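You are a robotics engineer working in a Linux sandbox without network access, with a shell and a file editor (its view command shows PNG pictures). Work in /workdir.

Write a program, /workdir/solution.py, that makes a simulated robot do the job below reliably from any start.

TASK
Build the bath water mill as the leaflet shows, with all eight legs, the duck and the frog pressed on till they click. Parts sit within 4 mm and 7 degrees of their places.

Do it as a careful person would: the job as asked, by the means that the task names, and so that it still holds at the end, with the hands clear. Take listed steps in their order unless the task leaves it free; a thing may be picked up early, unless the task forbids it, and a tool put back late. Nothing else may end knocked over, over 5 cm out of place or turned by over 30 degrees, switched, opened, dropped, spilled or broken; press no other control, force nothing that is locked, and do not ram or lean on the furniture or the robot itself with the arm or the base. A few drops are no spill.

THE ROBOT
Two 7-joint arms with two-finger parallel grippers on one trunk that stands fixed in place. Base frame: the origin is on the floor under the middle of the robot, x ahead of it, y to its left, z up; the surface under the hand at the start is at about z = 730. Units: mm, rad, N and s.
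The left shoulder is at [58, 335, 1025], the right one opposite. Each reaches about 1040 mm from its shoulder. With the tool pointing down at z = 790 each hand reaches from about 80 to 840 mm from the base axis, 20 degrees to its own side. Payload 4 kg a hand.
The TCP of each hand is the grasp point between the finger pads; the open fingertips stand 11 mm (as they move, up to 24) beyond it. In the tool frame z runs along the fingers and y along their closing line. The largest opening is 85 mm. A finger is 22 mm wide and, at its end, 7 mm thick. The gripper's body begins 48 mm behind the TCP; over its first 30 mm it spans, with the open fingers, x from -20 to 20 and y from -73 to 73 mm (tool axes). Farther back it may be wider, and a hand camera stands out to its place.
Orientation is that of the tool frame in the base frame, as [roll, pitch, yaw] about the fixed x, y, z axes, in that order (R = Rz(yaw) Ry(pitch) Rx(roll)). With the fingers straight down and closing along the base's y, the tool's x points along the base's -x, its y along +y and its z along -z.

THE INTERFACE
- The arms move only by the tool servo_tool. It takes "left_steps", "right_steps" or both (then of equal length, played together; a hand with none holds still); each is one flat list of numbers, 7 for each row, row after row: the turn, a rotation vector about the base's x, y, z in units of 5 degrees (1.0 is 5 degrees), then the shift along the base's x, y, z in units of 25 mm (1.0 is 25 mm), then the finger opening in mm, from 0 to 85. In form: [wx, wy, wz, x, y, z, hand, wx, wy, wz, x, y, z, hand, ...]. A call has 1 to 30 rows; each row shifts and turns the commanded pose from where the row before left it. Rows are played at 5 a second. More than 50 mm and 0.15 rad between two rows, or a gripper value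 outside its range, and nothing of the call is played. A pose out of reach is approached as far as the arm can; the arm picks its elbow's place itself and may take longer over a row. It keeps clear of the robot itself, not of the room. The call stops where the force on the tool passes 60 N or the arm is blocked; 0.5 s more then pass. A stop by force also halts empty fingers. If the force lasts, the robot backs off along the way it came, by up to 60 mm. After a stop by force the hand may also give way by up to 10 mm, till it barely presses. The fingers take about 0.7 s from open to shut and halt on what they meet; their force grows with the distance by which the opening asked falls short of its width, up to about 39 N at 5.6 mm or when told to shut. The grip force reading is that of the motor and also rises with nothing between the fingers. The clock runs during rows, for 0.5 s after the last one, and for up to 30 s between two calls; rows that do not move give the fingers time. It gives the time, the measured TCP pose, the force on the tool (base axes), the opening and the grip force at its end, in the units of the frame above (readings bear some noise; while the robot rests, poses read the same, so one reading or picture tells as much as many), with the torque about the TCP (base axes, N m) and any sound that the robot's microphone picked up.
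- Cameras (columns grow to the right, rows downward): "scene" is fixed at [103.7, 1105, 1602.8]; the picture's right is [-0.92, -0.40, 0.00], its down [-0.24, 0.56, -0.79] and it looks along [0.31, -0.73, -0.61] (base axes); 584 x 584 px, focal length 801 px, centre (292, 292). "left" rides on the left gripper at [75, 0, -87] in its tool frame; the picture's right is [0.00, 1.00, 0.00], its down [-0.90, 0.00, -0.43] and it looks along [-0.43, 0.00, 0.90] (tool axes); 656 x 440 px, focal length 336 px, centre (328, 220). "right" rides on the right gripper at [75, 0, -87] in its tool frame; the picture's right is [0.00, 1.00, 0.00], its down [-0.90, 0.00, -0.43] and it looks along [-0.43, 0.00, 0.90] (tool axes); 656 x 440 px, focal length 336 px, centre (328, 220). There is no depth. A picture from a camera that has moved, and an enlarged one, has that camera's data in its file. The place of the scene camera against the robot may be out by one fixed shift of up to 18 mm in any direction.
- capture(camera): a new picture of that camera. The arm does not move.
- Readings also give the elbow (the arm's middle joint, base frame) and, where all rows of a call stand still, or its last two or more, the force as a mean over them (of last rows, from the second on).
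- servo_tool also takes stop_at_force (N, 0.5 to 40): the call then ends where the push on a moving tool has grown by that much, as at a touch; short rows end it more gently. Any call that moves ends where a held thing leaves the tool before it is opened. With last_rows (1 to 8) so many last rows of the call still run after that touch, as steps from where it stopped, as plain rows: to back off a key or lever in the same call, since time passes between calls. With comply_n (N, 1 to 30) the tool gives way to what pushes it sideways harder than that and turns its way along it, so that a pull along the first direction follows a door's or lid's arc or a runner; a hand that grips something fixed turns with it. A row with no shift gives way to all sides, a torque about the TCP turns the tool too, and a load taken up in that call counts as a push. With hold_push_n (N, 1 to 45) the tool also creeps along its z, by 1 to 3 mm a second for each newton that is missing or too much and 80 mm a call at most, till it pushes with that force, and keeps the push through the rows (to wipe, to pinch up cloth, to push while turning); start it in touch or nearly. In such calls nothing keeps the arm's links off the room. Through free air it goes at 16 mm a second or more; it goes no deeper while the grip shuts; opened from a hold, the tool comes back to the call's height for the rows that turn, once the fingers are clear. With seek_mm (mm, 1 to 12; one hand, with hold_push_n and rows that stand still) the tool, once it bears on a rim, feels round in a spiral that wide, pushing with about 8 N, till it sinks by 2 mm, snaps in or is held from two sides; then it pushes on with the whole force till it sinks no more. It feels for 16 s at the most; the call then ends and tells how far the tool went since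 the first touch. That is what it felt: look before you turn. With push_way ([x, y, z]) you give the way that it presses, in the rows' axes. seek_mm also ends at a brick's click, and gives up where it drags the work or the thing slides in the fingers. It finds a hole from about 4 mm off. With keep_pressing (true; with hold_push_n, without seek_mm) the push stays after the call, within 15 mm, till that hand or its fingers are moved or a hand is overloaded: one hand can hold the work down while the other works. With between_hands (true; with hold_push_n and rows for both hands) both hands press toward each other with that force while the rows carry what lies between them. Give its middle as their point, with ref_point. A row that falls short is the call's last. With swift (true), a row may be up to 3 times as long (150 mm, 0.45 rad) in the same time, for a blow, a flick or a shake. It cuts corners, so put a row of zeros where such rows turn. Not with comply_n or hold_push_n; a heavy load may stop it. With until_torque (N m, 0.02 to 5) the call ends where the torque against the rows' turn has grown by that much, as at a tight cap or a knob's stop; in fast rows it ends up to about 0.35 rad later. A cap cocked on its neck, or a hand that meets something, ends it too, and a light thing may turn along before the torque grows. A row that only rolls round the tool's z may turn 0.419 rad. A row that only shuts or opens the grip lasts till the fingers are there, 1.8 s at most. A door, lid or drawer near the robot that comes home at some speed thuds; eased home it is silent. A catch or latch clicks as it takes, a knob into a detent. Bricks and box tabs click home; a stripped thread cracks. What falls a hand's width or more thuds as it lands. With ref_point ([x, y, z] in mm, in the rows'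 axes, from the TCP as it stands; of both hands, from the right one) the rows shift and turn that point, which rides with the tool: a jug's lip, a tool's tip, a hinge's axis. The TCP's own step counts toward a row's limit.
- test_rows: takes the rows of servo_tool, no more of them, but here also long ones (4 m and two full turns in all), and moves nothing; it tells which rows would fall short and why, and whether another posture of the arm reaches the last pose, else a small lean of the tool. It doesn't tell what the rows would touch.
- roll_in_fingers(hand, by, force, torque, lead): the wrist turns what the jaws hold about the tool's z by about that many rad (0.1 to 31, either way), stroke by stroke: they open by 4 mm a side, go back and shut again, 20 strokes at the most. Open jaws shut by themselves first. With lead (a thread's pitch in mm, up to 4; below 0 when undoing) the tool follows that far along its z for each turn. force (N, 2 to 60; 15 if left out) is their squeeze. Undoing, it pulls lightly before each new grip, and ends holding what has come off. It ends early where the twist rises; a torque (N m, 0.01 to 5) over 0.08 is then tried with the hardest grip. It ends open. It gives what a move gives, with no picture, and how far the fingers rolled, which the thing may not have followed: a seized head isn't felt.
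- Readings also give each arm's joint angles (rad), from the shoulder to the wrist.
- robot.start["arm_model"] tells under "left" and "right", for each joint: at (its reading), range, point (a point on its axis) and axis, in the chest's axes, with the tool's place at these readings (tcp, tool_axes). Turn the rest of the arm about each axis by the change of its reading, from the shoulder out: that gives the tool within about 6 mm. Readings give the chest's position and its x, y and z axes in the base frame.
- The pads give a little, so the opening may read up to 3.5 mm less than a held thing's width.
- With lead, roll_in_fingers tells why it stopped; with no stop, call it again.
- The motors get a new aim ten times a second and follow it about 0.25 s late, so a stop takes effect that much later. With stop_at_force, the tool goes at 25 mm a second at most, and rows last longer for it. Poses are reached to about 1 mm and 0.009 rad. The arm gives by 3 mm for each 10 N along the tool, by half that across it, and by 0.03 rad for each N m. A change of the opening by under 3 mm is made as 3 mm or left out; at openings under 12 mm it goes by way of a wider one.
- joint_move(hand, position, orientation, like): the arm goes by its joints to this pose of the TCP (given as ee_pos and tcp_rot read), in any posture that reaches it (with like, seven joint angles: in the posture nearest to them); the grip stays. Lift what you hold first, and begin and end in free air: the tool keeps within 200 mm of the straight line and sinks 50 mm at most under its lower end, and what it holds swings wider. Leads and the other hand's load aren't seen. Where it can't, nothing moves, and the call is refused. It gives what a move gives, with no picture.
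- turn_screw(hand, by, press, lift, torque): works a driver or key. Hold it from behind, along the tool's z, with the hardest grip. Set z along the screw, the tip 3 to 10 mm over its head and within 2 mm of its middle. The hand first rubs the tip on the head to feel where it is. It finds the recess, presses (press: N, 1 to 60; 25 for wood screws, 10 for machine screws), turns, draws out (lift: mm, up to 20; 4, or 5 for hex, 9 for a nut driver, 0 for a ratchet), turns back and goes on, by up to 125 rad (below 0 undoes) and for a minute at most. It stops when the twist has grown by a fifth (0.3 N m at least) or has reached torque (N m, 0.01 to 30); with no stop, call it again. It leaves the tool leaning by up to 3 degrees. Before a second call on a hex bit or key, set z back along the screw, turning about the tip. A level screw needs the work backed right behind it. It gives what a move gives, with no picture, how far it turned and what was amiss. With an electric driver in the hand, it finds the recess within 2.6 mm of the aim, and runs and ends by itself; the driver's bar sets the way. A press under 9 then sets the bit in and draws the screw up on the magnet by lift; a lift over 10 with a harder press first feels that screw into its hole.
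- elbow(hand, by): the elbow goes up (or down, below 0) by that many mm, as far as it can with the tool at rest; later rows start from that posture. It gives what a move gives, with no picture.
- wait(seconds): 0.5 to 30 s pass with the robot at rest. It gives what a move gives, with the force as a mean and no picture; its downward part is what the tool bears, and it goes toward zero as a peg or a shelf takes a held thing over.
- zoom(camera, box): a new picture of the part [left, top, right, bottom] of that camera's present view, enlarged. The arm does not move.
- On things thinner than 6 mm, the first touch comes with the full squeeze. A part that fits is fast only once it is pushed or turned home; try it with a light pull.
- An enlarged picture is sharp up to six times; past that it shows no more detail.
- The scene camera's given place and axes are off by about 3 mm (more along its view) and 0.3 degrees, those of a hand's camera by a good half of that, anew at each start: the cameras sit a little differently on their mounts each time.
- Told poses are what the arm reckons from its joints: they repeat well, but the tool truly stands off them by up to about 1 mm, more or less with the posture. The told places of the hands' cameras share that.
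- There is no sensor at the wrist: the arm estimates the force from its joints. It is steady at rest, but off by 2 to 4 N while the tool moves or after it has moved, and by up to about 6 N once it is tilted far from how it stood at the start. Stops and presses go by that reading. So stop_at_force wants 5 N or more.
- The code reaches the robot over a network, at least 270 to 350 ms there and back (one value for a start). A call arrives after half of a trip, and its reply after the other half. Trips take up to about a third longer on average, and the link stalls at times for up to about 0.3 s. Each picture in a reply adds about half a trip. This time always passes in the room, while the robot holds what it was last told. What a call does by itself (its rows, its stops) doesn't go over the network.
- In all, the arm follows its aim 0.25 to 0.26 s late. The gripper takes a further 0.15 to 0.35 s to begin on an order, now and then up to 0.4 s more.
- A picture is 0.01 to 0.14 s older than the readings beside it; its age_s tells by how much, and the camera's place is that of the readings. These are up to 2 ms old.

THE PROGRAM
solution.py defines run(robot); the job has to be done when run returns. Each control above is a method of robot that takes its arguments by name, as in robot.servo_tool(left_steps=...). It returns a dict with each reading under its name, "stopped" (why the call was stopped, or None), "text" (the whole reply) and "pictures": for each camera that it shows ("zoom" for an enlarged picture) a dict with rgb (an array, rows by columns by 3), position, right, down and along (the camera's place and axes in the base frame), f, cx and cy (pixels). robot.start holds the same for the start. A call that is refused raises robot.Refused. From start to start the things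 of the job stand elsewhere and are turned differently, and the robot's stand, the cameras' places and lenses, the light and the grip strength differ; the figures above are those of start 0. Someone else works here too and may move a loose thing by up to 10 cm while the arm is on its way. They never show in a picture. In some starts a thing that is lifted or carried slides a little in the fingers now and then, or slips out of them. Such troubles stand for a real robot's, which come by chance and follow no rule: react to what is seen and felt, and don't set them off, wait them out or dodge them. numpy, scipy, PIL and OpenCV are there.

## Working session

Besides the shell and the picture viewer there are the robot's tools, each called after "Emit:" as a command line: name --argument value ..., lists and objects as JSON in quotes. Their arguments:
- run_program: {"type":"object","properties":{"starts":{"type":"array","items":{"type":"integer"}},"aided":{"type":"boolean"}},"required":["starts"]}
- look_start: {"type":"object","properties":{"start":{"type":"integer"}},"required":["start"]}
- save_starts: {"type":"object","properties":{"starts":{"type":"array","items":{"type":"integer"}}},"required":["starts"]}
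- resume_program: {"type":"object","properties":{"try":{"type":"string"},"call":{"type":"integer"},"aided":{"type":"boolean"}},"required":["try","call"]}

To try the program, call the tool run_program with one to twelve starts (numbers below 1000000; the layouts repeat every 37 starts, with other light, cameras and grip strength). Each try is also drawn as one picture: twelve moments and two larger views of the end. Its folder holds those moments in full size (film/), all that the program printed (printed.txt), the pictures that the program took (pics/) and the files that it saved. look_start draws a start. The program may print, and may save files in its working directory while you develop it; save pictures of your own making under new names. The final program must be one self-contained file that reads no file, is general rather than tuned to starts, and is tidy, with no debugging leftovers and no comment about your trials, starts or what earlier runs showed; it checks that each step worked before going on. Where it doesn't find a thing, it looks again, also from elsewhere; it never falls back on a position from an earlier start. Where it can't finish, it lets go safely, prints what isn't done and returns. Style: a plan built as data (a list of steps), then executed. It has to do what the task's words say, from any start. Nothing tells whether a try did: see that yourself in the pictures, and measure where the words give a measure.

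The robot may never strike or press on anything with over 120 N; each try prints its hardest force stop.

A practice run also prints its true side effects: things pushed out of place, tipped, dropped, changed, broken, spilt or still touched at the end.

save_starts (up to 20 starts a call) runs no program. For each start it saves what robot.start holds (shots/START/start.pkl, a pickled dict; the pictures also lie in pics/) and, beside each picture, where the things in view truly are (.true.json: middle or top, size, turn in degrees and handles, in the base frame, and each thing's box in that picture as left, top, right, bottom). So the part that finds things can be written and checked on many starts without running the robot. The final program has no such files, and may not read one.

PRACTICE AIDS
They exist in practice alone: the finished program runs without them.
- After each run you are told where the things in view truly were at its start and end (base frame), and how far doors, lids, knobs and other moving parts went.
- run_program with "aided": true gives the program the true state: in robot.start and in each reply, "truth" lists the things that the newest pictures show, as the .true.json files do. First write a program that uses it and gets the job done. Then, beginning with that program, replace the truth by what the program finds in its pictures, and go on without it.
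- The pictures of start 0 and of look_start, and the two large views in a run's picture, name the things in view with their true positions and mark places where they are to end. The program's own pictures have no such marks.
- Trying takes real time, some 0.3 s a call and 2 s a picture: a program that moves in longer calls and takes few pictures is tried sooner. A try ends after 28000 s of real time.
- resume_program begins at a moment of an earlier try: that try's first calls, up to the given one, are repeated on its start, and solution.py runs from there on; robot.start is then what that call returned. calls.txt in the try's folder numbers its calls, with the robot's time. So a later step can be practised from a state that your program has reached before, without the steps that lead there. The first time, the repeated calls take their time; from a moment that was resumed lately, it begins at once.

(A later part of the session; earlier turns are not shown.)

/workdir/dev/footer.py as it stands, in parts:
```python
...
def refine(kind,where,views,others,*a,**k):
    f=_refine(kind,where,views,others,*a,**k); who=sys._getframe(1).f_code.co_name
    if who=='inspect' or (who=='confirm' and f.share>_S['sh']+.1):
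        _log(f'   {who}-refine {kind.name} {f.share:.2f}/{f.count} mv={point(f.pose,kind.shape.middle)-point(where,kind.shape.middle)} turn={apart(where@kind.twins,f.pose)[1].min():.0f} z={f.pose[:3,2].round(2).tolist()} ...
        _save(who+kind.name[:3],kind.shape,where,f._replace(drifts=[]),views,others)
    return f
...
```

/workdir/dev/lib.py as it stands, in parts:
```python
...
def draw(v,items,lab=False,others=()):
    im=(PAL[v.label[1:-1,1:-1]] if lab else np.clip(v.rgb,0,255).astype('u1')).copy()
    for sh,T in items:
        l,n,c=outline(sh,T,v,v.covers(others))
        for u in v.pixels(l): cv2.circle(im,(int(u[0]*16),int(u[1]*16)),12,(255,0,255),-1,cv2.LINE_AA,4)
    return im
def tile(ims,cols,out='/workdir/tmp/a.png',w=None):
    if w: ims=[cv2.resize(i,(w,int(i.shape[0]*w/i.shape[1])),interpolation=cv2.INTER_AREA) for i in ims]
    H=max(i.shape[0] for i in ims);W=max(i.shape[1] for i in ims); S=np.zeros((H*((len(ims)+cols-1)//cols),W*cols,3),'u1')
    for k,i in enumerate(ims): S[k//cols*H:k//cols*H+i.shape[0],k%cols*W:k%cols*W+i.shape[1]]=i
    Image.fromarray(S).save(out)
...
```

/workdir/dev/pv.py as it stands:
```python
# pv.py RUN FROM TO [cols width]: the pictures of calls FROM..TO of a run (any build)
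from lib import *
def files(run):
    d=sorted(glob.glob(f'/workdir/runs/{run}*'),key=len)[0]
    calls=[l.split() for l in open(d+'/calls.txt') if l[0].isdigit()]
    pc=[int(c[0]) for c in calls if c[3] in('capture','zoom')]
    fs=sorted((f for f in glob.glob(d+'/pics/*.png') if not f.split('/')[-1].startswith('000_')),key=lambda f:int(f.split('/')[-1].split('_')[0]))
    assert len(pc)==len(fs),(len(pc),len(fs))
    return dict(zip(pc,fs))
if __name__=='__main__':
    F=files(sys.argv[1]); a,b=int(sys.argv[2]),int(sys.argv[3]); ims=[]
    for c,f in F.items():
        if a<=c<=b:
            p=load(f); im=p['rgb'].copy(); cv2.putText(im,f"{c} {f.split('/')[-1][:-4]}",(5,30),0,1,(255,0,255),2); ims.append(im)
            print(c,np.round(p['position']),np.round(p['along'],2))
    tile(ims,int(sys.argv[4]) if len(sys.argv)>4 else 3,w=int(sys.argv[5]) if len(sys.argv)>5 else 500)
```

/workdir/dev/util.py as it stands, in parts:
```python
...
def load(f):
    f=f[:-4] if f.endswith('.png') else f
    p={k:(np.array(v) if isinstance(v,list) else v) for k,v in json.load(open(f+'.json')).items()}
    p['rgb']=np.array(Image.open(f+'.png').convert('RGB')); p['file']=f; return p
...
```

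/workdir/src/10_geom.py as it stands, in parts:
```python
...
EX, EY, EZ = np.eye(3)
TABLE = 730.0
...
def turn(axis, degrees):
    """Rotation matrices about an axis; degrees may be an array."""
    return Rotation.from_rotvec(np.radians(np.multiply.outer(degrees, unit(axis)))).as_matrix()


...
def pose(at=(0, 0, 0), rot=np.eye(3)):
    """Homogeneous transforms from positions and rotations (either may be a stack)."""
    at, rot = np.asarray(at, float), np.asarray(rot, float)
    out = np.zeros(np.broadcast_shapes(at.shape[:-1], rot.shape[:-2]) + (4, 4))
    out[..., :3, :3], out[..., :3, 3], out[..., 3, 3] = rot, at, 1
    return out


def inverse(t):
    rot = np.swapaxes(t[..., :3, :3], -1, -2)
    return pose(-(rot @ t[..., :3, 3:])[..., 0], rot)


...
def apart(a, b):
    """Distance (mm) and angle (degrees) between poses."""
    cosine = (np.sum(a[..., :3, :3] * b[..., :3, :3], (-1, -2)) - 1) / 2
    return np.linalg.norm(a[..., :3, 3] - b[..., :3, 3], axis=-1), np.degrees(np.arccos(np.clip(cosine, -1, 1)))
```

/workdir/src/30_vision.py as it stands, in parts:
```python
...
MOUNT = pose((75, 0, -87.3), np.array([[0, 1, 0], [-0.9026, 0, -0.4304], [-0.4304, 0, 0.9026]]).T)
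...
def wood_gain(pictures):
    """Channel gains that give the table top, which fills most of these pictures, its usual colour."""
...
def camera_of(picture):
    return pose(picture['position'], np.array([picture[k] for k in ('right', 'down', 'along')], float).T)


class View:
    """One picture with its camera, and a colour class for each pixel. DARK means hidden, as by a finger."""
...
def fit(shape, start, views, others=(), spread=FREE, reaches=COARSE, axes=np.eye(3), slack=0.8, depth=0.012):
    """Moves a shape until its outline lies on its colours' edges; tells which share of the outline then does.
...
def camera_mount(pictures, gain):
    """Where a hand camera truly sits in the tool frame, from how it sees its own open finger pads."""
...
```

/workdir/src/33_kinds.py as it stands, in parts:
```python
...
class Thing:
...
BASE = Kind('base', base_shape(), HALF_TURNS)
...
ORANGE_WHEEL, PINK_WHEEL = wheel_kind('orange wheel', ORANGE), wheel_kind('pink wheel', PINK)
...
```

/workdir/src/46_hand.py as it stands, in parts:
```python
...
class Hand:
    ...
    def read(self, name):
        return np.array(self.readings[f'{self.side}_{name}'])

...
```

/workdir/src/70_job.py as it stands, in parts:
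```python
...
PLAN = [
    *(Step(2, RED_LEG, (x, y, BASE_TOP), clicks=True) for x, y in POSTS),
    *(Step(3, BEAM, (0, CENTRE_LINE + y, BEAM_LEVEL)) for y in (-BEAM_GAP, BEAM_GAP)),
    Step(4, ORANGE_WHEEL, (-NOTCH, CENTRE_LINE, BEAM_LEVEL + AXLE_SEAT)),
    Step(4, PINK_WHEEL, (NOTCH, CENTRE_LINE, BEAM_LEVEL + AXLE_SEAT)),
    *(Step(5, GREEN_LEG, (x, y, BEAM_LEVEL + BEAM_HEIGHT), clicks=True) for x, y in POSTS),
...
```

View /workdir/runs/052_start480/film.png

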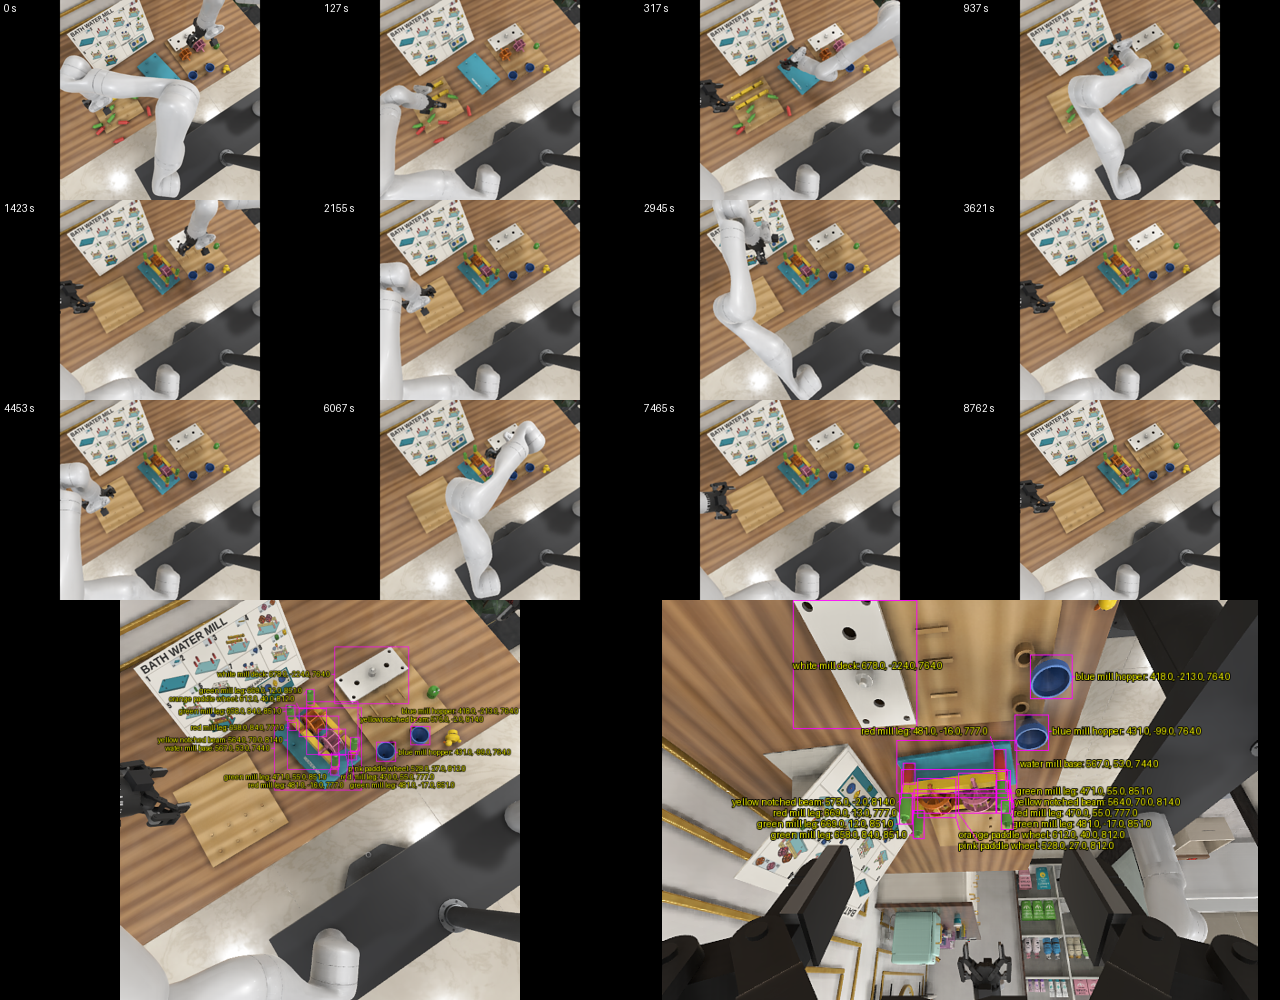

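```bash
cd /workdir/dev; cat > ../tmp/v480.py <<'E'
import sys;sys.path.insert(0,'/workdir/dev')
from lib import *
from pv import files
run='052_start480'; d=f'/workdir/runs/{run}/'
F=files(run)
calls={int(l.split()[0]):l.split() for l in open(d+'calls.txt') if l[0].isdigit()}
G={};M={}
for h in('left','right'):
    fs=[f for f in F.values() if f.endswith(h+'.png')][:6]; ps=[load(f) for f in fs]; G[h]=wood_gain(ps); M[h]=camera_mount(ps,G[h]); print(h,G[h],M[h][:3,3])
if __name__=='__main__':
  for c,f in F.items():
    if 1000<float(calls[c][1])<1750:
        j=json.load(open(f[:-4]+'.json')); print(c,calls[c][1],f.split('/')[-1],np.round(j['position']),np.round(j['along'],2),round(j['f']))
E
python3 ../tmp/v480.py; cat ../src/35_search.py
```

```text
left [0.92 0.88 0.82] [ 72.34  -0.35 -85.23]
right [0.87 0.81 0.77] [ 76.03   1.22 -89.12]
584 1015.8 637_right.png [ 609.   91. 1010.] [ 0.48 -0.09 -0.87] 336
585 1016.2 638_zoom.png [ 525.  536. 1094.] [ 0.07 -0.86 -0.5 ] 842
587 1018.7 640_right.png [612.  89. 997.] [ 0.48 -0.09 -0.87] 336
588 1019.2 641_zoom.png [ 525.  536. 1094.] [ 0.07 -0.86 -0.5 ] 844
600 1038.3 653_right.png [ 611.   90. 1034.] [ 0.48 -0.09 -0.87] 336
601 1038.7 654_zoom.png [ 525.  536. 1094.] [ 0.07 -0.86 -0.5 ] 844
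609 1053.8 663_zoom.png [593. 526. 923.] [-0.3  -0.53 -0.79] 716
612 1057.7 666_zoom.png [642. 339. 924.] [-0.53  0.31 -0.79] 714
616 1065.5 670_zoom.png [570. 276. 812.] [-0.32  0.89 -0.33] 690
625 1078.5 679_left.png [571. 278. 826.] [-0.32  0.88 -0.33] 336
632 1095.1 686_left.png [ 454.  -19. 1018.] [ 0.33  0.04 -0.94] 336
633 1095.5 687_zoom.png [ 518. -500. 1135.] [ 0.08  0.86 -0.5 ] 970
635 1098.0 690_left.png [ 456.  -18. 1003.] [ 0.33  0.04 -0.94] 336
636 1098.5 691_zoom.png [ 518. -500. 1135.] [ 0.08  0.86 -0.5 ] 973
647 1116.7 702_left.png [ 456.  -19. 1041.] [ 0.32  0.04 -0.95] 336
648 1117.2 703_zoom.png [ 518. -500. 1135.] [ 0.08  0.86 -0.5 ] 973
652 1123.9 707_zoom.png [474. 291. 922.] [-0.    0.62 -0.79] 718
656 1129.9 711_zoom.png [521. 512. 947.] [-0.22 -0.38 -0.9 ] 713
662 1143.6 717_zoom.png [522. 310. 813.] [-0.35  0.87 -0.34] 650
671 1156.6 727_left.png [522. 310. 824.] [-0.36  0.87 -0.34] 336
676 1167.5 732_left.png [ 478.   76. 1007.] [-0.14 -0.3  -0.94] 336
677 1168.0 733_zoom.png [ 518. -500. 1135.] [ 0.08  0.86 -0.5 ] 972
679 1170.4 735_left.png [479.  76. 993.] [-0.14 -0.3  -0.94] 336
680 1170.9 736_zoom.png [ 518. -500. 1135.] [ 0.08  0.86 -0.5 ] 971
690 1188.0 746_left.png [ 480.   76. 1033.] [-0.14 -0.31 -0.94] 336
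691 1188.5 747_zoom.png [ 518. -500. 1135.] [ 0.08  0.86 -0.5 ] 971
694 1192.2 750_zoom.png [ 599.  154. 1000.] [-0.31 -0.53 -0.79] 613
699 1199.9 755_zoom.png [ 526.  -79. 1025.] [ 0.    0.44 -0.9 ] 612
716 1234.4 773_left.png [ 184.  519. 1082.] [ 0.43  0.01 -0.9 ] 336
718 1237.0 775_left.png [ 185.  221. 1083.] [ 0.43  0.   -0.9 ] 336
720 1239.4 777_left.png [ 335.  220. 1081.] [ 0.43 -0.01 -0.9 ] 336
722 1242.8 779_left.png [ 335.  519. 1083.] [ 0.43  0.   -0.9 ] 336
724 1245.5 781_left.png [ 483.  521. 1083.] [ 0.43  0.   -0.9 ] 336
726 1248.9 783_left.png [ 485.  222. 1081.] [ 0.43 -0.   -0.9 ] 336
746 1292.0 804_right.png [ 184. -521. 1082.] [ 0.43 -0.   -0.9 ] 336
748 1294.6 806_right.png [ 183. -220. 1082.] [ 0.43 -0.   -0.9 ] 336
750 1296.8 808_right.png [ 335. -222. 1082.] [ 0.43  0.01 -0.9 ] 336
752 1300.2 810_right.png [ 334. -519. 1082.] [ 0.44 -0.   -0.9 ] 336
754 1302.4 812_right.png [ 484. -522. 1083.] [ 0.43  0.   -0.9 ] 336
756 1305.8 814_right.png [ 484. -224. 1084.] [ 0.43  0.   -0.9 ] 336
776 1361.0 835_left.png [ 274.  390. 1082.] [ 0.43  0.   -0.9 ] 336
778 1364.4 837_left.png [ 274.   91. 1082.] [ 0.44  0.   -0.9 ] 336
780 1366.5 839_left.png [ 425.   91. 1082.] [ 0.43 -0.   -0.9 ] 336
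782 1369.9 841_left.png [ 425.  388. 1083.] [ 0.43  0.   -0.9 ] 336
784 1372.7 843_left.png [ 574.  392. 1082.] [ 0.43 -0.   -0.9 ] 336
786 1375.3 845_left.png [ 575.   90. 1082.] [ 0.43  0.   -0.91] 336
806 1418.2 865_right.png [ 274. -391. 1082.] [ 0.43  0.   -0.9 ] 336
808 1420.8 867_right.png [ 274.  -91. 1084.] [ 0.43  0.   -0.9 ] 336
810 1422.9 869_right.png [ 425.  -91. 1082.] [ 0.43  0.   -0.9 ] 336
812 1425.7 872_right.png [ 423. -391. 1082.] [ 0.44 -0.   -0.9 ] 336
814 1428.0 874_right.png [ 574. -391. 1082.] [ 0.43  0.   -0.9 ] 336
816 1430.6 876_right.png [ 574.  -90. 1082.] [ 0.43 -0.   -0.9 ] 336
828 1469.2 888_zoom.png [600. 155. 999.] [-0.31 -0.54 -0.78] 611
831 1474.1 891_zoom.png [ 526.  -79. 1026.] [-0.    0.44 -0.9 ] 612
846 1503.7 907_left.png [ 234.  450. 1083.] [ 0.43 -0.   -0.9 ] 336
848 1506.5 909_left.png [ 234.  150. 1082.] [ 0.43  0.   -0.9 ] 336
850 1508.5 911_left.png [ 384.  151. 1082.] [ 0.43 -0.   -0.9 ] 336
852 1511.2 913_left.png [ 384.  451. 1082.] [ 0.43 -0.   -0.9 ] 336
854 1514.0 915_left.png [ 534.  449. 1083.] [ 0.43  0.01 -0.9 ] 336
856 1516.8 917_left.png [ 535.  152. 1082.] [ 0.43 -0.   -0.9 ] 336
876 1559.3 937_right.png [ 234. -451. 1082.] [ 0.43  0.   -0.9 ] 336
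878 1562.2 939_right.png [ 233. -151. 1083.] [ 0.43 -0.   -0.9 ] 336
880 1564.2 941_right.png [ 385. -151. 1081.] [ 0.43  0.   -0.9 ] 336
882 1567.5 943_right.png [ 384. -450. 1083.] [ 0.43  0.   -0.9 ] 336
884 1569.7 945_right.png [ 534. -450. 1082.] [ 0.43 -0.   -0.9 ] 336
886 1572.3 947_right.png [ 533. -151. 1083.] [ 0.43 -0.   -0.9 ] 336
906 1627.6 968_left.png [ 184.  520. 1082.] [ 0.43  0.01 -0.9 ] 336
908 1630.2 970_left.png [ 184.  219. 1082.] [ 0.43  0.   -0.9 ] 336
910 1632.7 972_left.png [ 335.  221. 1083.] [ 0.43 -0.   -0.9 ] 336
912 1636.0 974_left.png [ 334.  520. 1082.] [ 0.44 -0.   -0.9 ] 336
914 1638.8 976_left.png [ 484.  521. 1082.] [ 0.43 -0.   -0.9 ] 336
916 1641.5 978_left.png [ 484.  220. 1082.] [ 0.43 -0.   -0.9 ] 336
936 1684.5 999_right.png [ 185. -520. 1083.] [ 0.43 -0.01 -0.9 ] 336
938 1687.1 1001_right.png [ 184. -222. 1083.] [ 0.43  0.01 -0.9 ] 336
940 1689.4 1003_right.png [ 335. -221. 1082.] [ 0.43  0.   -0.9 ] 336
942 1692.8 1005_right.png [ 334. -521. 1083.] [ 0.43 -0.   -0.9 ] 336
944 1695.6 1007_right.png [ 483. -522. 1083.] [ 0.43  0.   -0.9 ] 336
946 1698.2 1009_right.png [ 484. -221. 1082.] [ 0.43 -0.   -0.9 ] 336
# ---------------------------------------------------------------- finding things

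RANDOM = np.random.default_rng(0)


def spread_out(points, count):
    """An evenly spread choice of points."""
    chosen, gap = [], np.full(len(points), np.inf)
    for _ in range(count):
        chosen.append(points[gap.argmax()])
        gap = np.minimum(gap, np.linalg.norm(points - chosen[-1], axis=1))
    return np.array(chosen)


@functools.lru_cache(None)
def probes(kind):
    """Points inside a thing and points round it; for what lies flat, just above the table."""
    low, high = kind.shape.corners.min(0) - 12, kind.shape.corners.max(0) + 12
    if not kind.tumbled:
        low[2], high[2], high[0] = 6, 6, min(high[0], 150)
    points = RANDOM.uniform(low, high, (12000, 3))
    gap = kind.shape.beyond(points)
    return spread_out(points[gap < np.median(gap[gap < 0]) / 2], 50), spread_out(points[(gap > 5) & (gap < 10)], 50)


class Votes:
    """What colours a set of views sees at each point of a lattice over the table."""
    STEP, LOW, SPREAD = 4.0, np.array([170.0, -620.0, TABLE - 2]), (860, 1360)

    def __init__(self, views, height):
        self.size = (np.array([*self.SPREAD, height]) / self.STEP).astype(int)
        self.points = np.indices(self.size, 'f4').reshape(3, -1).T * self.STEP + self.LOW.astype('f4')
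        self.views = [copy.copy(v) for v in views]
        self.labels = self.seen_at(self.points)
        self.open = np.ones(self.size, bool)
        self.open[[0, -1]] = self.open[:, [0, -1]] = self.open[:, :, [0, -1]] = False

    def seen_at(self, points):
        labels = np.empty((len(self.views), len(points)), 'u1')
        for first in range(0, len(points), 50000):
            labels[:, first:first + 50000] = [v.at(points[first:first + 50000]) for v in self.views]
        return labels

    def share(self, colour):
        """The share of the views that see a colour, among those that see the point at all."""
        some = np.flatnonzero((self.labels == colour).any(0) & self.open.ravel())
        labels, share = self.seen_at(self.points[some]), np.zeros(self.size, 'f4')
        share.flat[some] = np.sum(labels == colour, 0) / np.maximum(np.sum(labels != DARK, 0), 2)
        return share

    def table(self):
        """The part of the table top that is in view, as a prism."""
        labels = self.labels[:, 1::self.size[2]]
        wood = np.isin(labels, (WOOD, TAN, *PAINTS)).sum(0) > 0.7 * np.sum(labels != DARK, 0)
        wood = ndimage.binary_opening(wood.reshape(self.size[:2]), iterations=3)
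        patches = ndimage.label(wood)[0]
        cells = np.argwhere(patches == np.bincount(patches[wood], minlength=1).argmax())
        corners = cells[ConvexHull(cells).vertices] * self.STEP + self.LOW[:2]
        return solid(WOOD, np.array([(*c, z) for c in corners for z in (0, 3000)]))

    def keep_over(self, table):
        self.open &= (beyond(table.planes, self.points[::self.size[2]]) < 15).reshape(*self.size[:2], 1)

    def strike_out(self, thing):
        """Takes a known thing's room and pixels out of the vote."""
        corners = apply(thing.pose, thing.shape.corners)
        low, high = (np.clip((c - self.LOW) / self.STEP, 0, self.size).astype(int)
                     for c in (corners.min(0), corners.max(0) + 2 * self.STEP))
        box = tuple(map(slice, low, high))
        self.open[box] &= thing.shape.beyond(self.points.reshape(*self.size, 3)[box], thing.pose) > 1
        for view in self.views if thing.shape.colour != TAN else ():
            mask = np.zeros(view.label.shape, 'u1')
            for s in silhouettes(thing.shape.solids, thing.pose, view):
                cv2.fillConvexPoly(mask, np.clip(view.pixels(s.corners) + 1.5, -2e4, 2e4).astype('i4'), 1)
            mask = (cv2.dilate(mask, np.ones((7, 7), 'u1')) > 0) & (view.label == thing.shape.colour)
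            view.label = np.where(mask, np.uint8(DARK), view.label)

    def guesses(self, kind, count):
        """Poses at which a kind's shape is filled with its colour and not surrounded by it, best first."""
        inner, outer = probes(kind)
        support = self.share(kind.shape.colour) ** 2
        if not kind.tumbled:
            support = ndimage.uniform_filter(self.share(kind.shape.colour) - self.share(WOOD), (3, 3, 1))
        support = support.ravel()
        strong = np.flatnonzero(support > 0.3)
        if len(strong) < 10:
            return []
        spots, weights = np.r_[inner, outer].astype('f4'), np.repeat([1 / len(inner), -0.5 / len(outer)], 50)
        strides = np.array([self.size[1] * self.size[2], self.size[2], 1])

        def score(poses):
            cells = apply((pose(0.5 - self.LOW / self.STEP, np.eye(3) / self.STEP) @ poses).astype('f4'), spots)
            return support[np.clip(cells.astype('i4'), 0, self.size - 1) @ strides] @ weights

        n = 12000
        rot = turn(EZ, RANDOM.uniform(*kind.headings, n))
        tumbled = RANDOM.random(n) < kind.tumbled
        rot[tumbled] = Rotation.random(n, RANDOM).as_matrix()[tumbled]
        at = self.points[RANDOM.choice(strong, n)] - (rot @ inner[RANDOM.integers(50, size=n), :, None])[..., 0]
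        loose = np.array([1, 1, 1, 1, 1, 1] if kind.tumbled else [0, 0, 1, 1, 1, 0])
        at[:, 2] = at[:, 2] if kind.tumbled else TABLE
        poses = pose(at, rot)
        poses = poses[np.argsort(-score(poses))[:50]]
        for size in np.geomspace(np.clip(kind.shape.reach / 8, 5, 16), 1.2, 12):
            steps = RANDOM.normal(size=(len(poses), 24, 6)) * loose * size * np.repeat([1.2 / kind.shape.reach, 1], 3)
            steps[:, 0] = 0
            rot = exp_rot(steps[..., :3].reshape(-1, 3)).reshape(-1, 24, 3, 3) @ poses[:, None, :3, :3]
            tries = pose(point(poses, kind.shape.middle)[:, None] + steps[..., 3:] - rot @ kind.shape.middle, rot)
            scores = score(tries)
            poses = tries[np.arange(len(tries)), scores.argmax(1)]
        chosen = []
        for where in poses[np.argsort(-scores.max(1))]:
            if len(chosen) < count and not any(kind.alike(where, other, 8, 30) for other in chosen):
                chosen.append(where)
        return chosen


def seeing(views, kind, where):
    """The views that show some of a thing."""
    spots = apply(where, probes(kind)[0])
    return [v for v in views if np.mean(v.at(spots) != DARK) > 0.15]


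def filled(kind, where, views):
    """At how many of its inner points the views see a thing's colour."""
    spots = apply(where, probes(kind)[0])
    return sum(np.sum(PASSES_FOR[v.at(spots), kind.shape.colour]) for v in views)


def settled(kind, where):
    """The nearest pose in which a kind with flat sides would rest on one."""
    if not kind.boxy:
        return where
    up = max(np.r_[where[:3, :3].T, -where[:3, :3].T], key=lambda way: way[2])
    return turned(where, align(up, EZ), point(where, kind.shape.middle))


def oddness(kind, where, others):
    """A penalty for poses that are sunk into the table or into other things, upside down or on an edge."""
    shape, middle = kind.shape, point(where, kind.shape.middle)
    corners, core = apply(where, shape.corners), apply(where, probes(kind)[0])
    near = [t for t in others if kind.tumbled and t.shape.colour != TAN
            and np.linalg.norm(t.middle - middle) < shape.reach + t.shape.reach]
    depths = [-t.shape.beyond(corners, t.pose).min() for t in near if shape.reach < 40]
    sunk = max([TABLE - corners[:, 2].min()] + depths)
    shared = max((np.mean(t.shape.beyond(core, t.pose) < 0) for t in near), default=0)
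    rarely_flipped = kind is DECK or (kind is HOPPER and corners[:, 2].min() > TABLE + 25)
    upside_down = (where[2, 2] < -0.8) * (0.2 if rarely_flipped else 0.06)
    askew = apart(where, settled(kind, where))[1]
    return 0.04 * max(sunk - 2.5, 0) + max(shared - 0.2, 0) + upside_down + 0.004 * np.clip(askew - 4, 0, 20)


def refine(kind, where, views, others, reaches=COARSE, spread=FREE):
    """The best outline fit near a pose, also trying the poses that look much the same."""
    views = seeing(views, kind, where)

    def tried(start, level=False):
        limits = np.minimum(spread, LEVEL if level else FREE) if kind.tumbled else FLAT
        found = fit(kind.shape, start, views, others, limits, reaches)
        return found._replace(share=found.share - oddness(kind, found.pose, others))

    def worth(found):
        return found.share * (found.count + 1) ** 0.3

    best = tried(where)
    for _ in range(3 if len(kind.lookalikes) else 0):
        if best.share < 0.25 or (best.share > 0.88 and len(kind.twins) > 1):
            break
        rival = max((tried(settled(kind, best.pose) @ t, kind.boxy) for t in kind.lookalikes), key=worth)
        if worth(rival) < 1.02 * worth(best):
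            break
        best = rival
    return best


def search(kind, votes, views, others):
    """The best fit of a kind of thing anywhere in the views, or None."""
    best = Fit(None, kind.sure / 2, 0)
    for _ in range(3):
        for where in votes.guesses(kind, 6):
            found = refine(kind, where, views, others)
            if found.count > 30 and found.share > best.share:
                best = found
            if best.share > kind.sure:
                return best
        if best.share > 0.75 * kind.sure:
            break
    return best if best.count else None


def front_forward(where, views):
    """Turns the base's pose round if its lettering is on the other side."""
    ways = [where, where @ pose(rot=turn(EZ, 180))]
    return max(ways, key=lambda t: sum(np.sum(v.at(apply(t, LETTERING)) == WHITE) for v in views))
```

```bash
cd /workdir/dev; cat > ../tmp/v480b.py <<'E'
exec(open('/workdir/tmp/v480.py').read().split("if __name__")[0])
base=pose((567,53,TABLE),turn(EZ,-171))
mill=[Thing(BASE,base)]+[Thing(s.kind,base@s.seat) for s in PLAN[:12]]
pink=[t for t in mill if t.kind is PINK_WHEEL][0]; print(pink.middle)
def V(c,h):
    p=load(F[c]); return View(p,camera_of(p)@inverse(MOUNT)@M[h],G[h])
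ims=[]
others=[t for t in mill if t is not pink]
for cs in (((690,'left'),(691,'right')),((694,'left'),(699,'left')),((828,'left'),(831,'left'))):
    vs=[V(*c) for c in cs]
    f=fit(pink.shape,pink.pose,vs,others,(3,3,3,2,2,2),depth=0.005); r=refine(PINK_WHEEL,pink.pose,vs,others)
    print(cs,f.share,f.count,apart(f.pose,pink.pose),r.share,r.count,apart(r.pose,pink.pose))
    for v in vs: ims+=[draw(v,[(pink.shape,f.pose)],others=others),draw(v,[],lab=True)]
tile(ims[:8],4,w=490)
E
python3 ../tmp/v480b.py
```

```text
left [0.92 0.88 0.82] [ 72.34  -0.35 -85.23]
right [0.87 0.81 0.77] [ 76.03   1.22 -89.12]
[528.15  26.6  812.3 ]
((690, 'left'), (691, 'right')) 0.30808080808080807 193 (np.float64(0.690301121090848), np.float64(1.8805695265485567)) 0.3383838383838384 193 (np.float64(0.7144336764753939), np.float64(4.808886391604933))
((694, 'left'), (699, 'left')) 0.5144230769230769 203 (np.float64(1.8627594831742276), np.float64(0.4654663103968575)) 0.4857142857142857 205 (np.float64(1.9368080898797921), np.float64(3.7454256954011593))
((828, 'left'), (831, 'left')) 0.4481132075471698 207 (np.float64(2.2574195186426684), np.float64(0.4024062355205966)) 0.4723618090452261 194 (np.float64(3.075562848736787), np.float64(4.208361159150245))
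```

View /workdir/tmp/a.png

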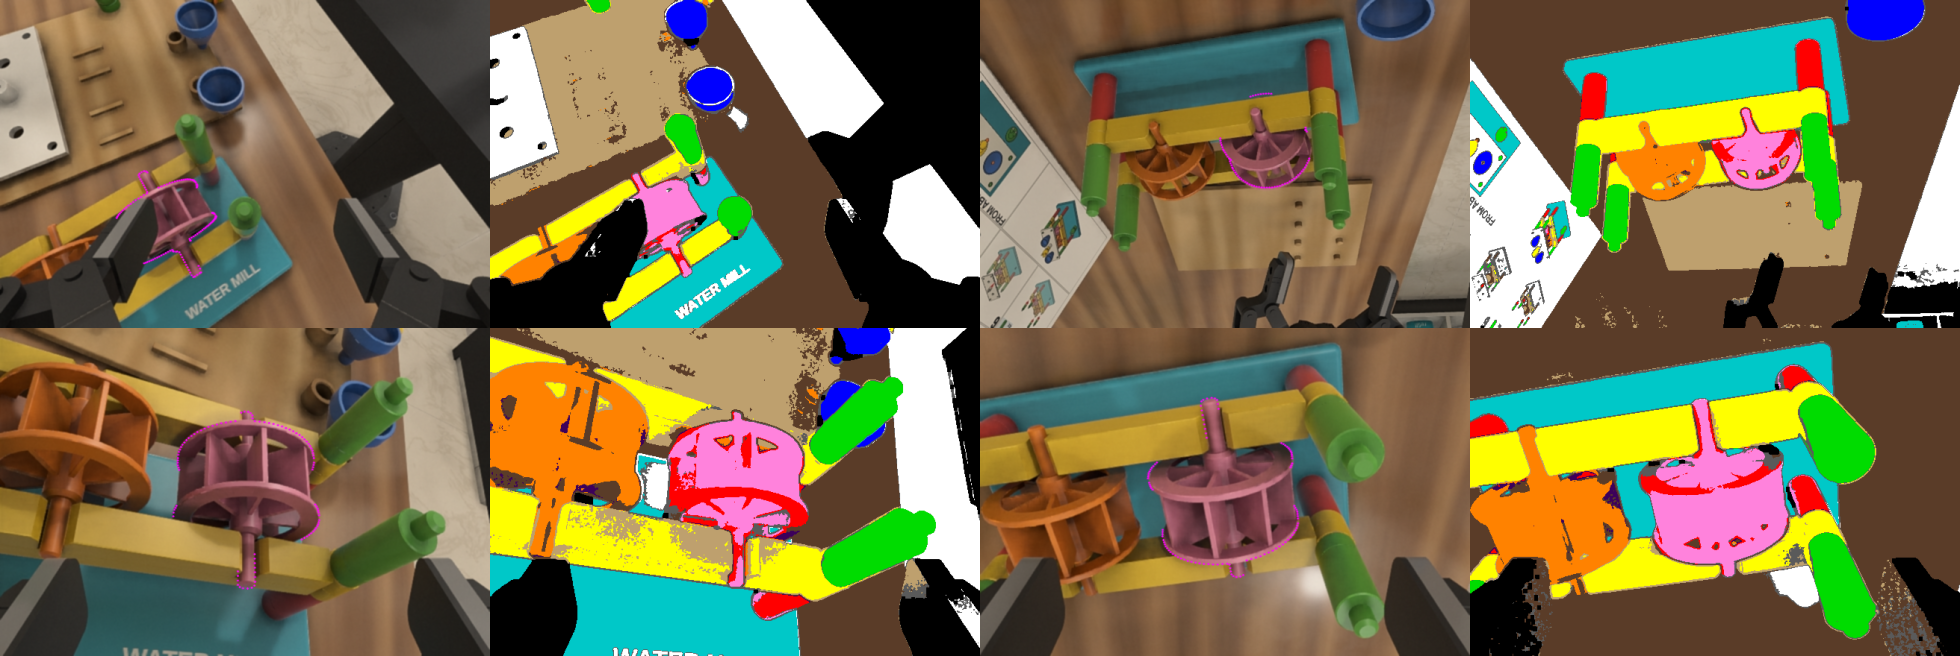

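```bash
cd /workdir/dev; ls ../runs/052_start481 | head; grep -v "servo_tool$\|capture$\|zoom$\|joint_move$" ../runs/052_start481/calls.txt | head -20;  cat > ../tmp/v481.py <<'E'
import sys;sys.path.insert(0,'/workdir/dev')
from lib import *
from pv import files
run='052_start481'; d=f'/workdir/runs/{run}/'
F=files(run)
calls={int(l.split()[0]):l.split() for l in open(d+'calls.txt') if l[0].isdigit()}
for c,f in F.items():
    if 950<float(calls[c][1])<1500:
        j=json.load(open(f[:-4]+'.json')); print(c,calls[c][1],f.split('/')[-1],np.round(j['position']),np.round(j['along'],2),round(j['f']))
E
python3 ../tmp/v481.py
```

```text
calls.txt
film
film.png
pics
printed.txt
solution.py
515 957.4 567_right.png [619.  92. 980.] [-0.31 -0.14 -0.94] 336
516 958.0 568_zoom.png [ 391.  538. 1095.] [ 0.36 -0.78 -0.5 ] 865
518 960.9 570_right.png [619.  91. 966.] [-0.31 -0.14 -0.94] 336
519 961.4 571_zoom.png [ 391.  538. 1095.] [ 0.36 -0.78 -0.5 ] 866
527 975.3 579_right.png [ 619.   91. 1004.] [-0.31 -0.14 -0.94] 336
528 975.9 580_zoom.png [ 391.  538. 1095.] [ 0.36 -0.78 -0.5 ] 866
534 988.1 586_zoom.png [411. 489. 916.] [ 0.   -0.62 -0.79] 742
537 992.5 589_zoom.png [497. 302. 940.] [-0.38  0.22 -0.9 ] 739
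541 1001.0 593_zoom.png [428. 333. 909.] [-0.01  0.   -1.  ] 810
550 1015.1 603_left.png [428. 335. 922.] [-0.01  0.   -1.  ] 336
557 1032.1 610_left.png [713. 215. 856.] [-0.08 -1.    0.01] 336
558 1032.7 611_zoom.png [ 547. -452. 1135.] [ 0.08  0.86 -0.5 ] 981
560 1035.8 613_left.png [712. 214. 841.] [-0.08 -1.    0.01] 336
561 1036.4 614_zoom.png [ 547. -452. 1135.] [ 0.08  0.86 -0.5 ] 980
573 1057.2 627_left.png [711. 214. 878.] [-0.07 -1.    0.02] 336
574 1057.8 628_zoom.png [ 547. -452. 1135.] [ 0.08  0.86 -0.5 ] 981
578 1066.6 632_zoom.png [502. 549. 922.] [ 0.   -0.62 -0.79] 739
581 1071.4 635_zoom.png [587. 364. 948.] [-0.38  0.22 -0.9 ] 740
587 1084.2 641_zoom.png [484. 299. 833.] [ 0.14  0.86 -0.5 ] 681
596 1098.6 650_left.png [484. 301. 845.] [ 0.14  0.86 -0.5 ] 336
603 1113.2 658_left.png [672. 196. 994.] [ 0.03 -0.49 -0.87] 336
604 1113.7 659_zoom.png [ 547. -452. 1135.] [ 0.08  0.86 -0.5 ] 967
606 1116.5 661_left.png [673. 195. 979.] [ 0.03 -0.49 -0.87] 336
607 1117.1 662_zoom.png [ 547. -452. 1135.] [ 0.08  0.86 -0.5 ] 967
618 1135.0 673_left.png [ 672.  196. 1018.] [ 0.03 -0.49 -0.87] 336
619 1135.6 674_zoom.png [ 547. -452. 1135.] [ 0.08  0.86 -0.5 ] 966
622 1140.5 677_zoom.png [620. 410. 948.] [-0.21 -0.38 -0.9 ] 743
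625 1145.4 680_zoom.png [571. 229. 947.] [-0.    0.44 -0.9 ] 741
628 1150.7 683_zoom.png [561. 286. 916.] [ 0.01  0.02 -1.  ] 810
637 1164.3 692_left.png [562. 290. 929.] [ 0.    0.01 -1.  ] 336
659 1212.3 715_left.png [ 274.  390. 1082.] [ 0.43 -0.   -0.9 ] 336
661 1215.1 717_left.png [ 275.   90. 1082.] [ 0.43 -0.01 -0.9 ] 336
663 1218.1 719_left.png [ 425.   91. 1083.] [ 0.43 -0.01 -0.9 ] 336
665 1221.6 721_left.png [ 425.  389. 1081.] [ 0.43 -0.   -0.9 ] 336
667 1224.6 723_left.png [ 575.  391. 1082.] [ 0.43 -0.   -0.9 ] 336
669 1228.1 725_left.png [ 575.   90. 1083.] [ 0.43 -0.   -0.9 ] 336
689 1273.4 746_right.png [ 276. -389. 1084.] [ 0.43 -0.   -0.9 ] 336
691 1276.4 748_right.png [ 276.  -90. 1082.] [ 0.43  0.   -0.9 ] 336
693 1278.6 750_right.png [ 426.  -90. 1082.] [ 0.43 -0.   -0.9 ] 336
695 1282.1 752_right.png [ 425. -388. 1083.] [ 0.43 -0.   -0.9 ] 336
697 1284.3 754_right.png [ 576. -389. 1081.] [ 0.43 -0.   -0.9 ] 336
699 1287.9 756_right.png [ 575.  -91. 1083.] [ 0.44 -0.01 -0.9 ] 336
719 1340.5 777_left.png [ 234.  450. 1083.] [ 0.44  0.   -0.9 ] 336
721 1343.6 779_left.png [ 235.  151. 1081.] [ 0.43 -0.   -0.9 ] 336
723 1345.8 781_left.png [ 386.  150. 1082.] [ 0.43 -0.   -0.9 ] 336
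725 1348.7 783_left.png [ 384.  450. 1082.] [ 0.44 -0.   -0.9 ] 336
727 1350.9 785_left.png [ 535.  448. 1082.] [ 0.43  0.   -0.9 ] 336
729 1353.8 787_left.png [ 534.  150. 1082.] [ 0.43  0.   -0.9 ] 336
749 1398.1 808_right.png [ 235. -449. 1082.] [ 0.43 -0.01 -0.9 ] 336
751 1401.2 810_right.png [ 235. -150. 1082.] [ 0.44 -0.   -0.9 ] 336
753 1403.7 812_right.png [ 386. -150. 1082.] [ 0.43  0.   -0.9 ] 336
755 1407.2 814_right.png [ 386. -449. 1083.] [ 0.43  0.   -0.9 ] 336
757 1410.1 816_right.png [ 535. -450. 1084.] [ 0.43  0.   -0.9 ] 336
759 1412.9 818_right.png [ 537. -149. 1082.] [ 0.43  0.   -0.9 ] 336
772 1454.3 832_zoom.png [ 696.  288. 1014.] [ 0.   -0.62 -0.79] 741
775 1459.1 835_zoom.png [ 647.   66. 1038.] [ 0.22  0.38 -0.9 ] 742
791 1492.7 851_left.png [ 186.  521. 1083.] [ 0.43 -0.   -0.9 ] 336
793 1495.5 853_left.png [ 184.  219. 1081.] [ 0.44  0.   -0.9 ] 336
795 1498.7 855_left.png [ 335.  221. 1083.] [ 0.43 -0.01 -0.9 ] 336
```

View /workdir/runs/052_start481/film.png

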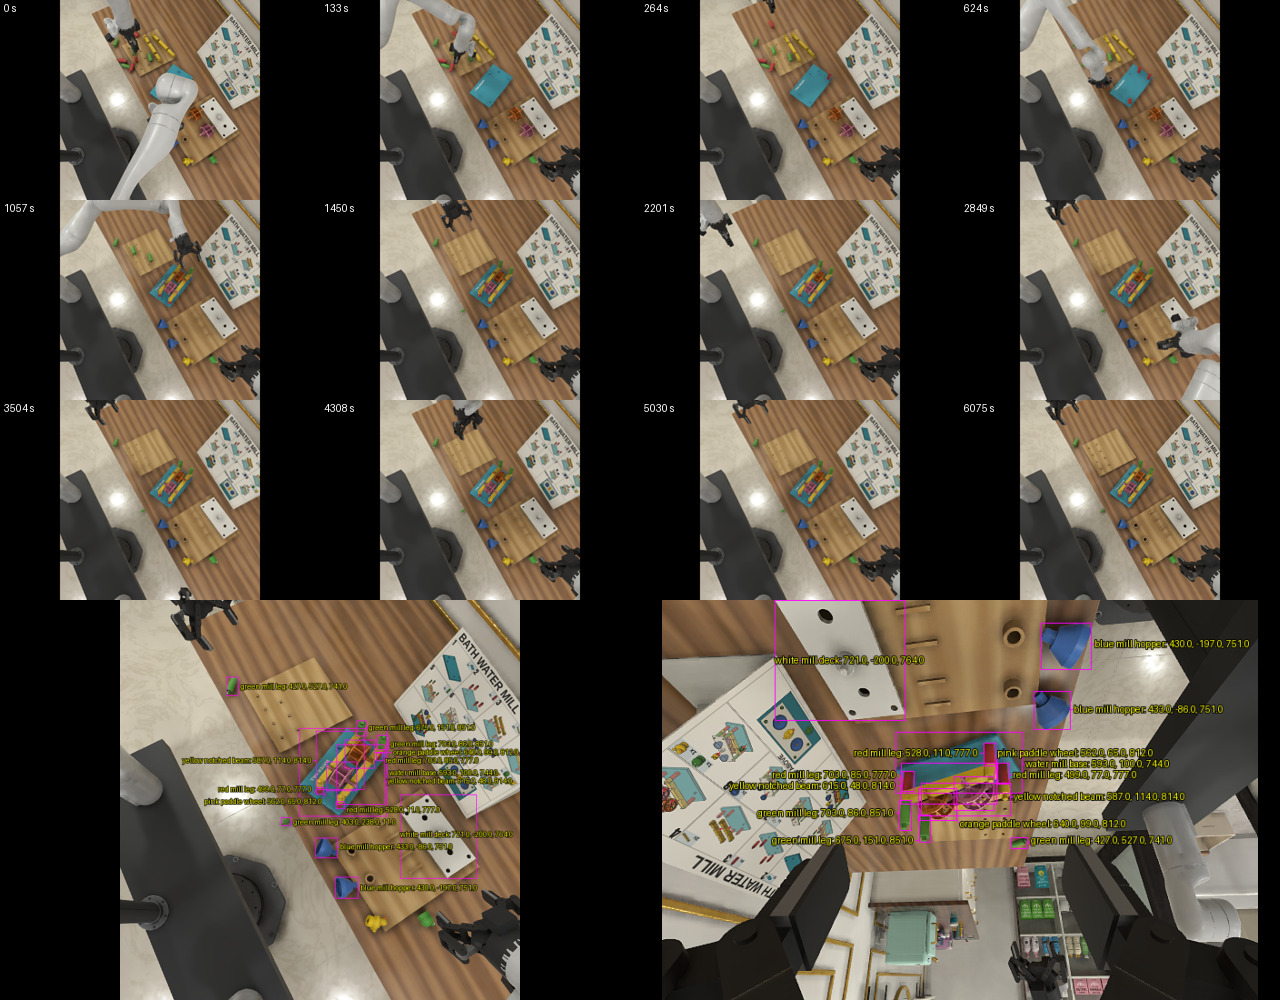

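```bash
cd /workdir/dev; sed -n 626,660p ../runs/052_start481/calls.txt; python3 pv.py 052_start481 622 665 4 480; grep -c "slipped out" ../runs/0[2-5]*/printed.txt | awk -F: '{s+=$2; n+=($2>0)} END{print s,n,NR}'; grep -ho "[a-z]* [a-z]* slipped out" ../runs/0[2-5]*/printed.txt | sort | uniq -c
```

```text
626 1149.3 s joint_move
627 1150.4 s servo_tool
628 1150.7 s zoom
629 1152.6 s servo_tool
630 1153.9 s servo_tool
631 1155.1 s servo_tool
632 1158.0 s servo_tool
633 1159.6 s servo_tool
634 1160.9 s servo_tool
635 1162.5 s servo_tool
636 1164.0 s servo_tool
637 1164.3 s capture
638 1165.9 s servo_tool
639 1168.3 s joint_move
640 1170.3 s joint_move
641 1171.8 s servo_tool
642 1175.1 s joint_move
643 1178.4 s joint_move
644 1181.7 s joint_move
645 1184.8 s joint_move
646 1185.9 s servo_tool
647 1187.9 s servo_tool
648 1189.2 s servo_tool
649 1192.0 s joint_move
650 1194.4 s joint_move
651 1197.2 s joint_move
652 1199.7 s joint_move
653 1202.3 s joint_move
654 1204.9 s joint_move
655 1207.4 s joint_move
656 1209.9 s joint_move
657 1210.9 s servo_tool
658 1212.0 s servo_tool
659 1212.3 s capture
660 1214.8 s servo_tool
622 [620. 410. 948.] [-0.21 -0.38 -0.9 ]
625 [571. 229. 947.] [-0.    0.44 -0.9 ]
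628 [561. 286. 916.] [ 0.01  0.02 -1.  ]
637 [562. 290. 929.] [ 0.    0.01 -1.  ]
659 [ 274.  390. 1082.] [ 0.43 -0.   -0.9 ]
661 [ 275.   90. 1082.] [ 0.43 -0.01 -0.9 ]
663 [ 425.   91. 1083.] [ 0.43 -0.01 -0.9 ]
665 [ 425.  389. 1081.] [ 0.43 -0.   -0.9 ]
52 48 201
      8 green leg slipped out
      4 pink wheel slipped out
     22 red leg slipped out
     24 the beam slipped out
      5 the deck slipped out
      7 the duck slipped out
      7 the frog slipped out
      4 the hopper slipped out
```

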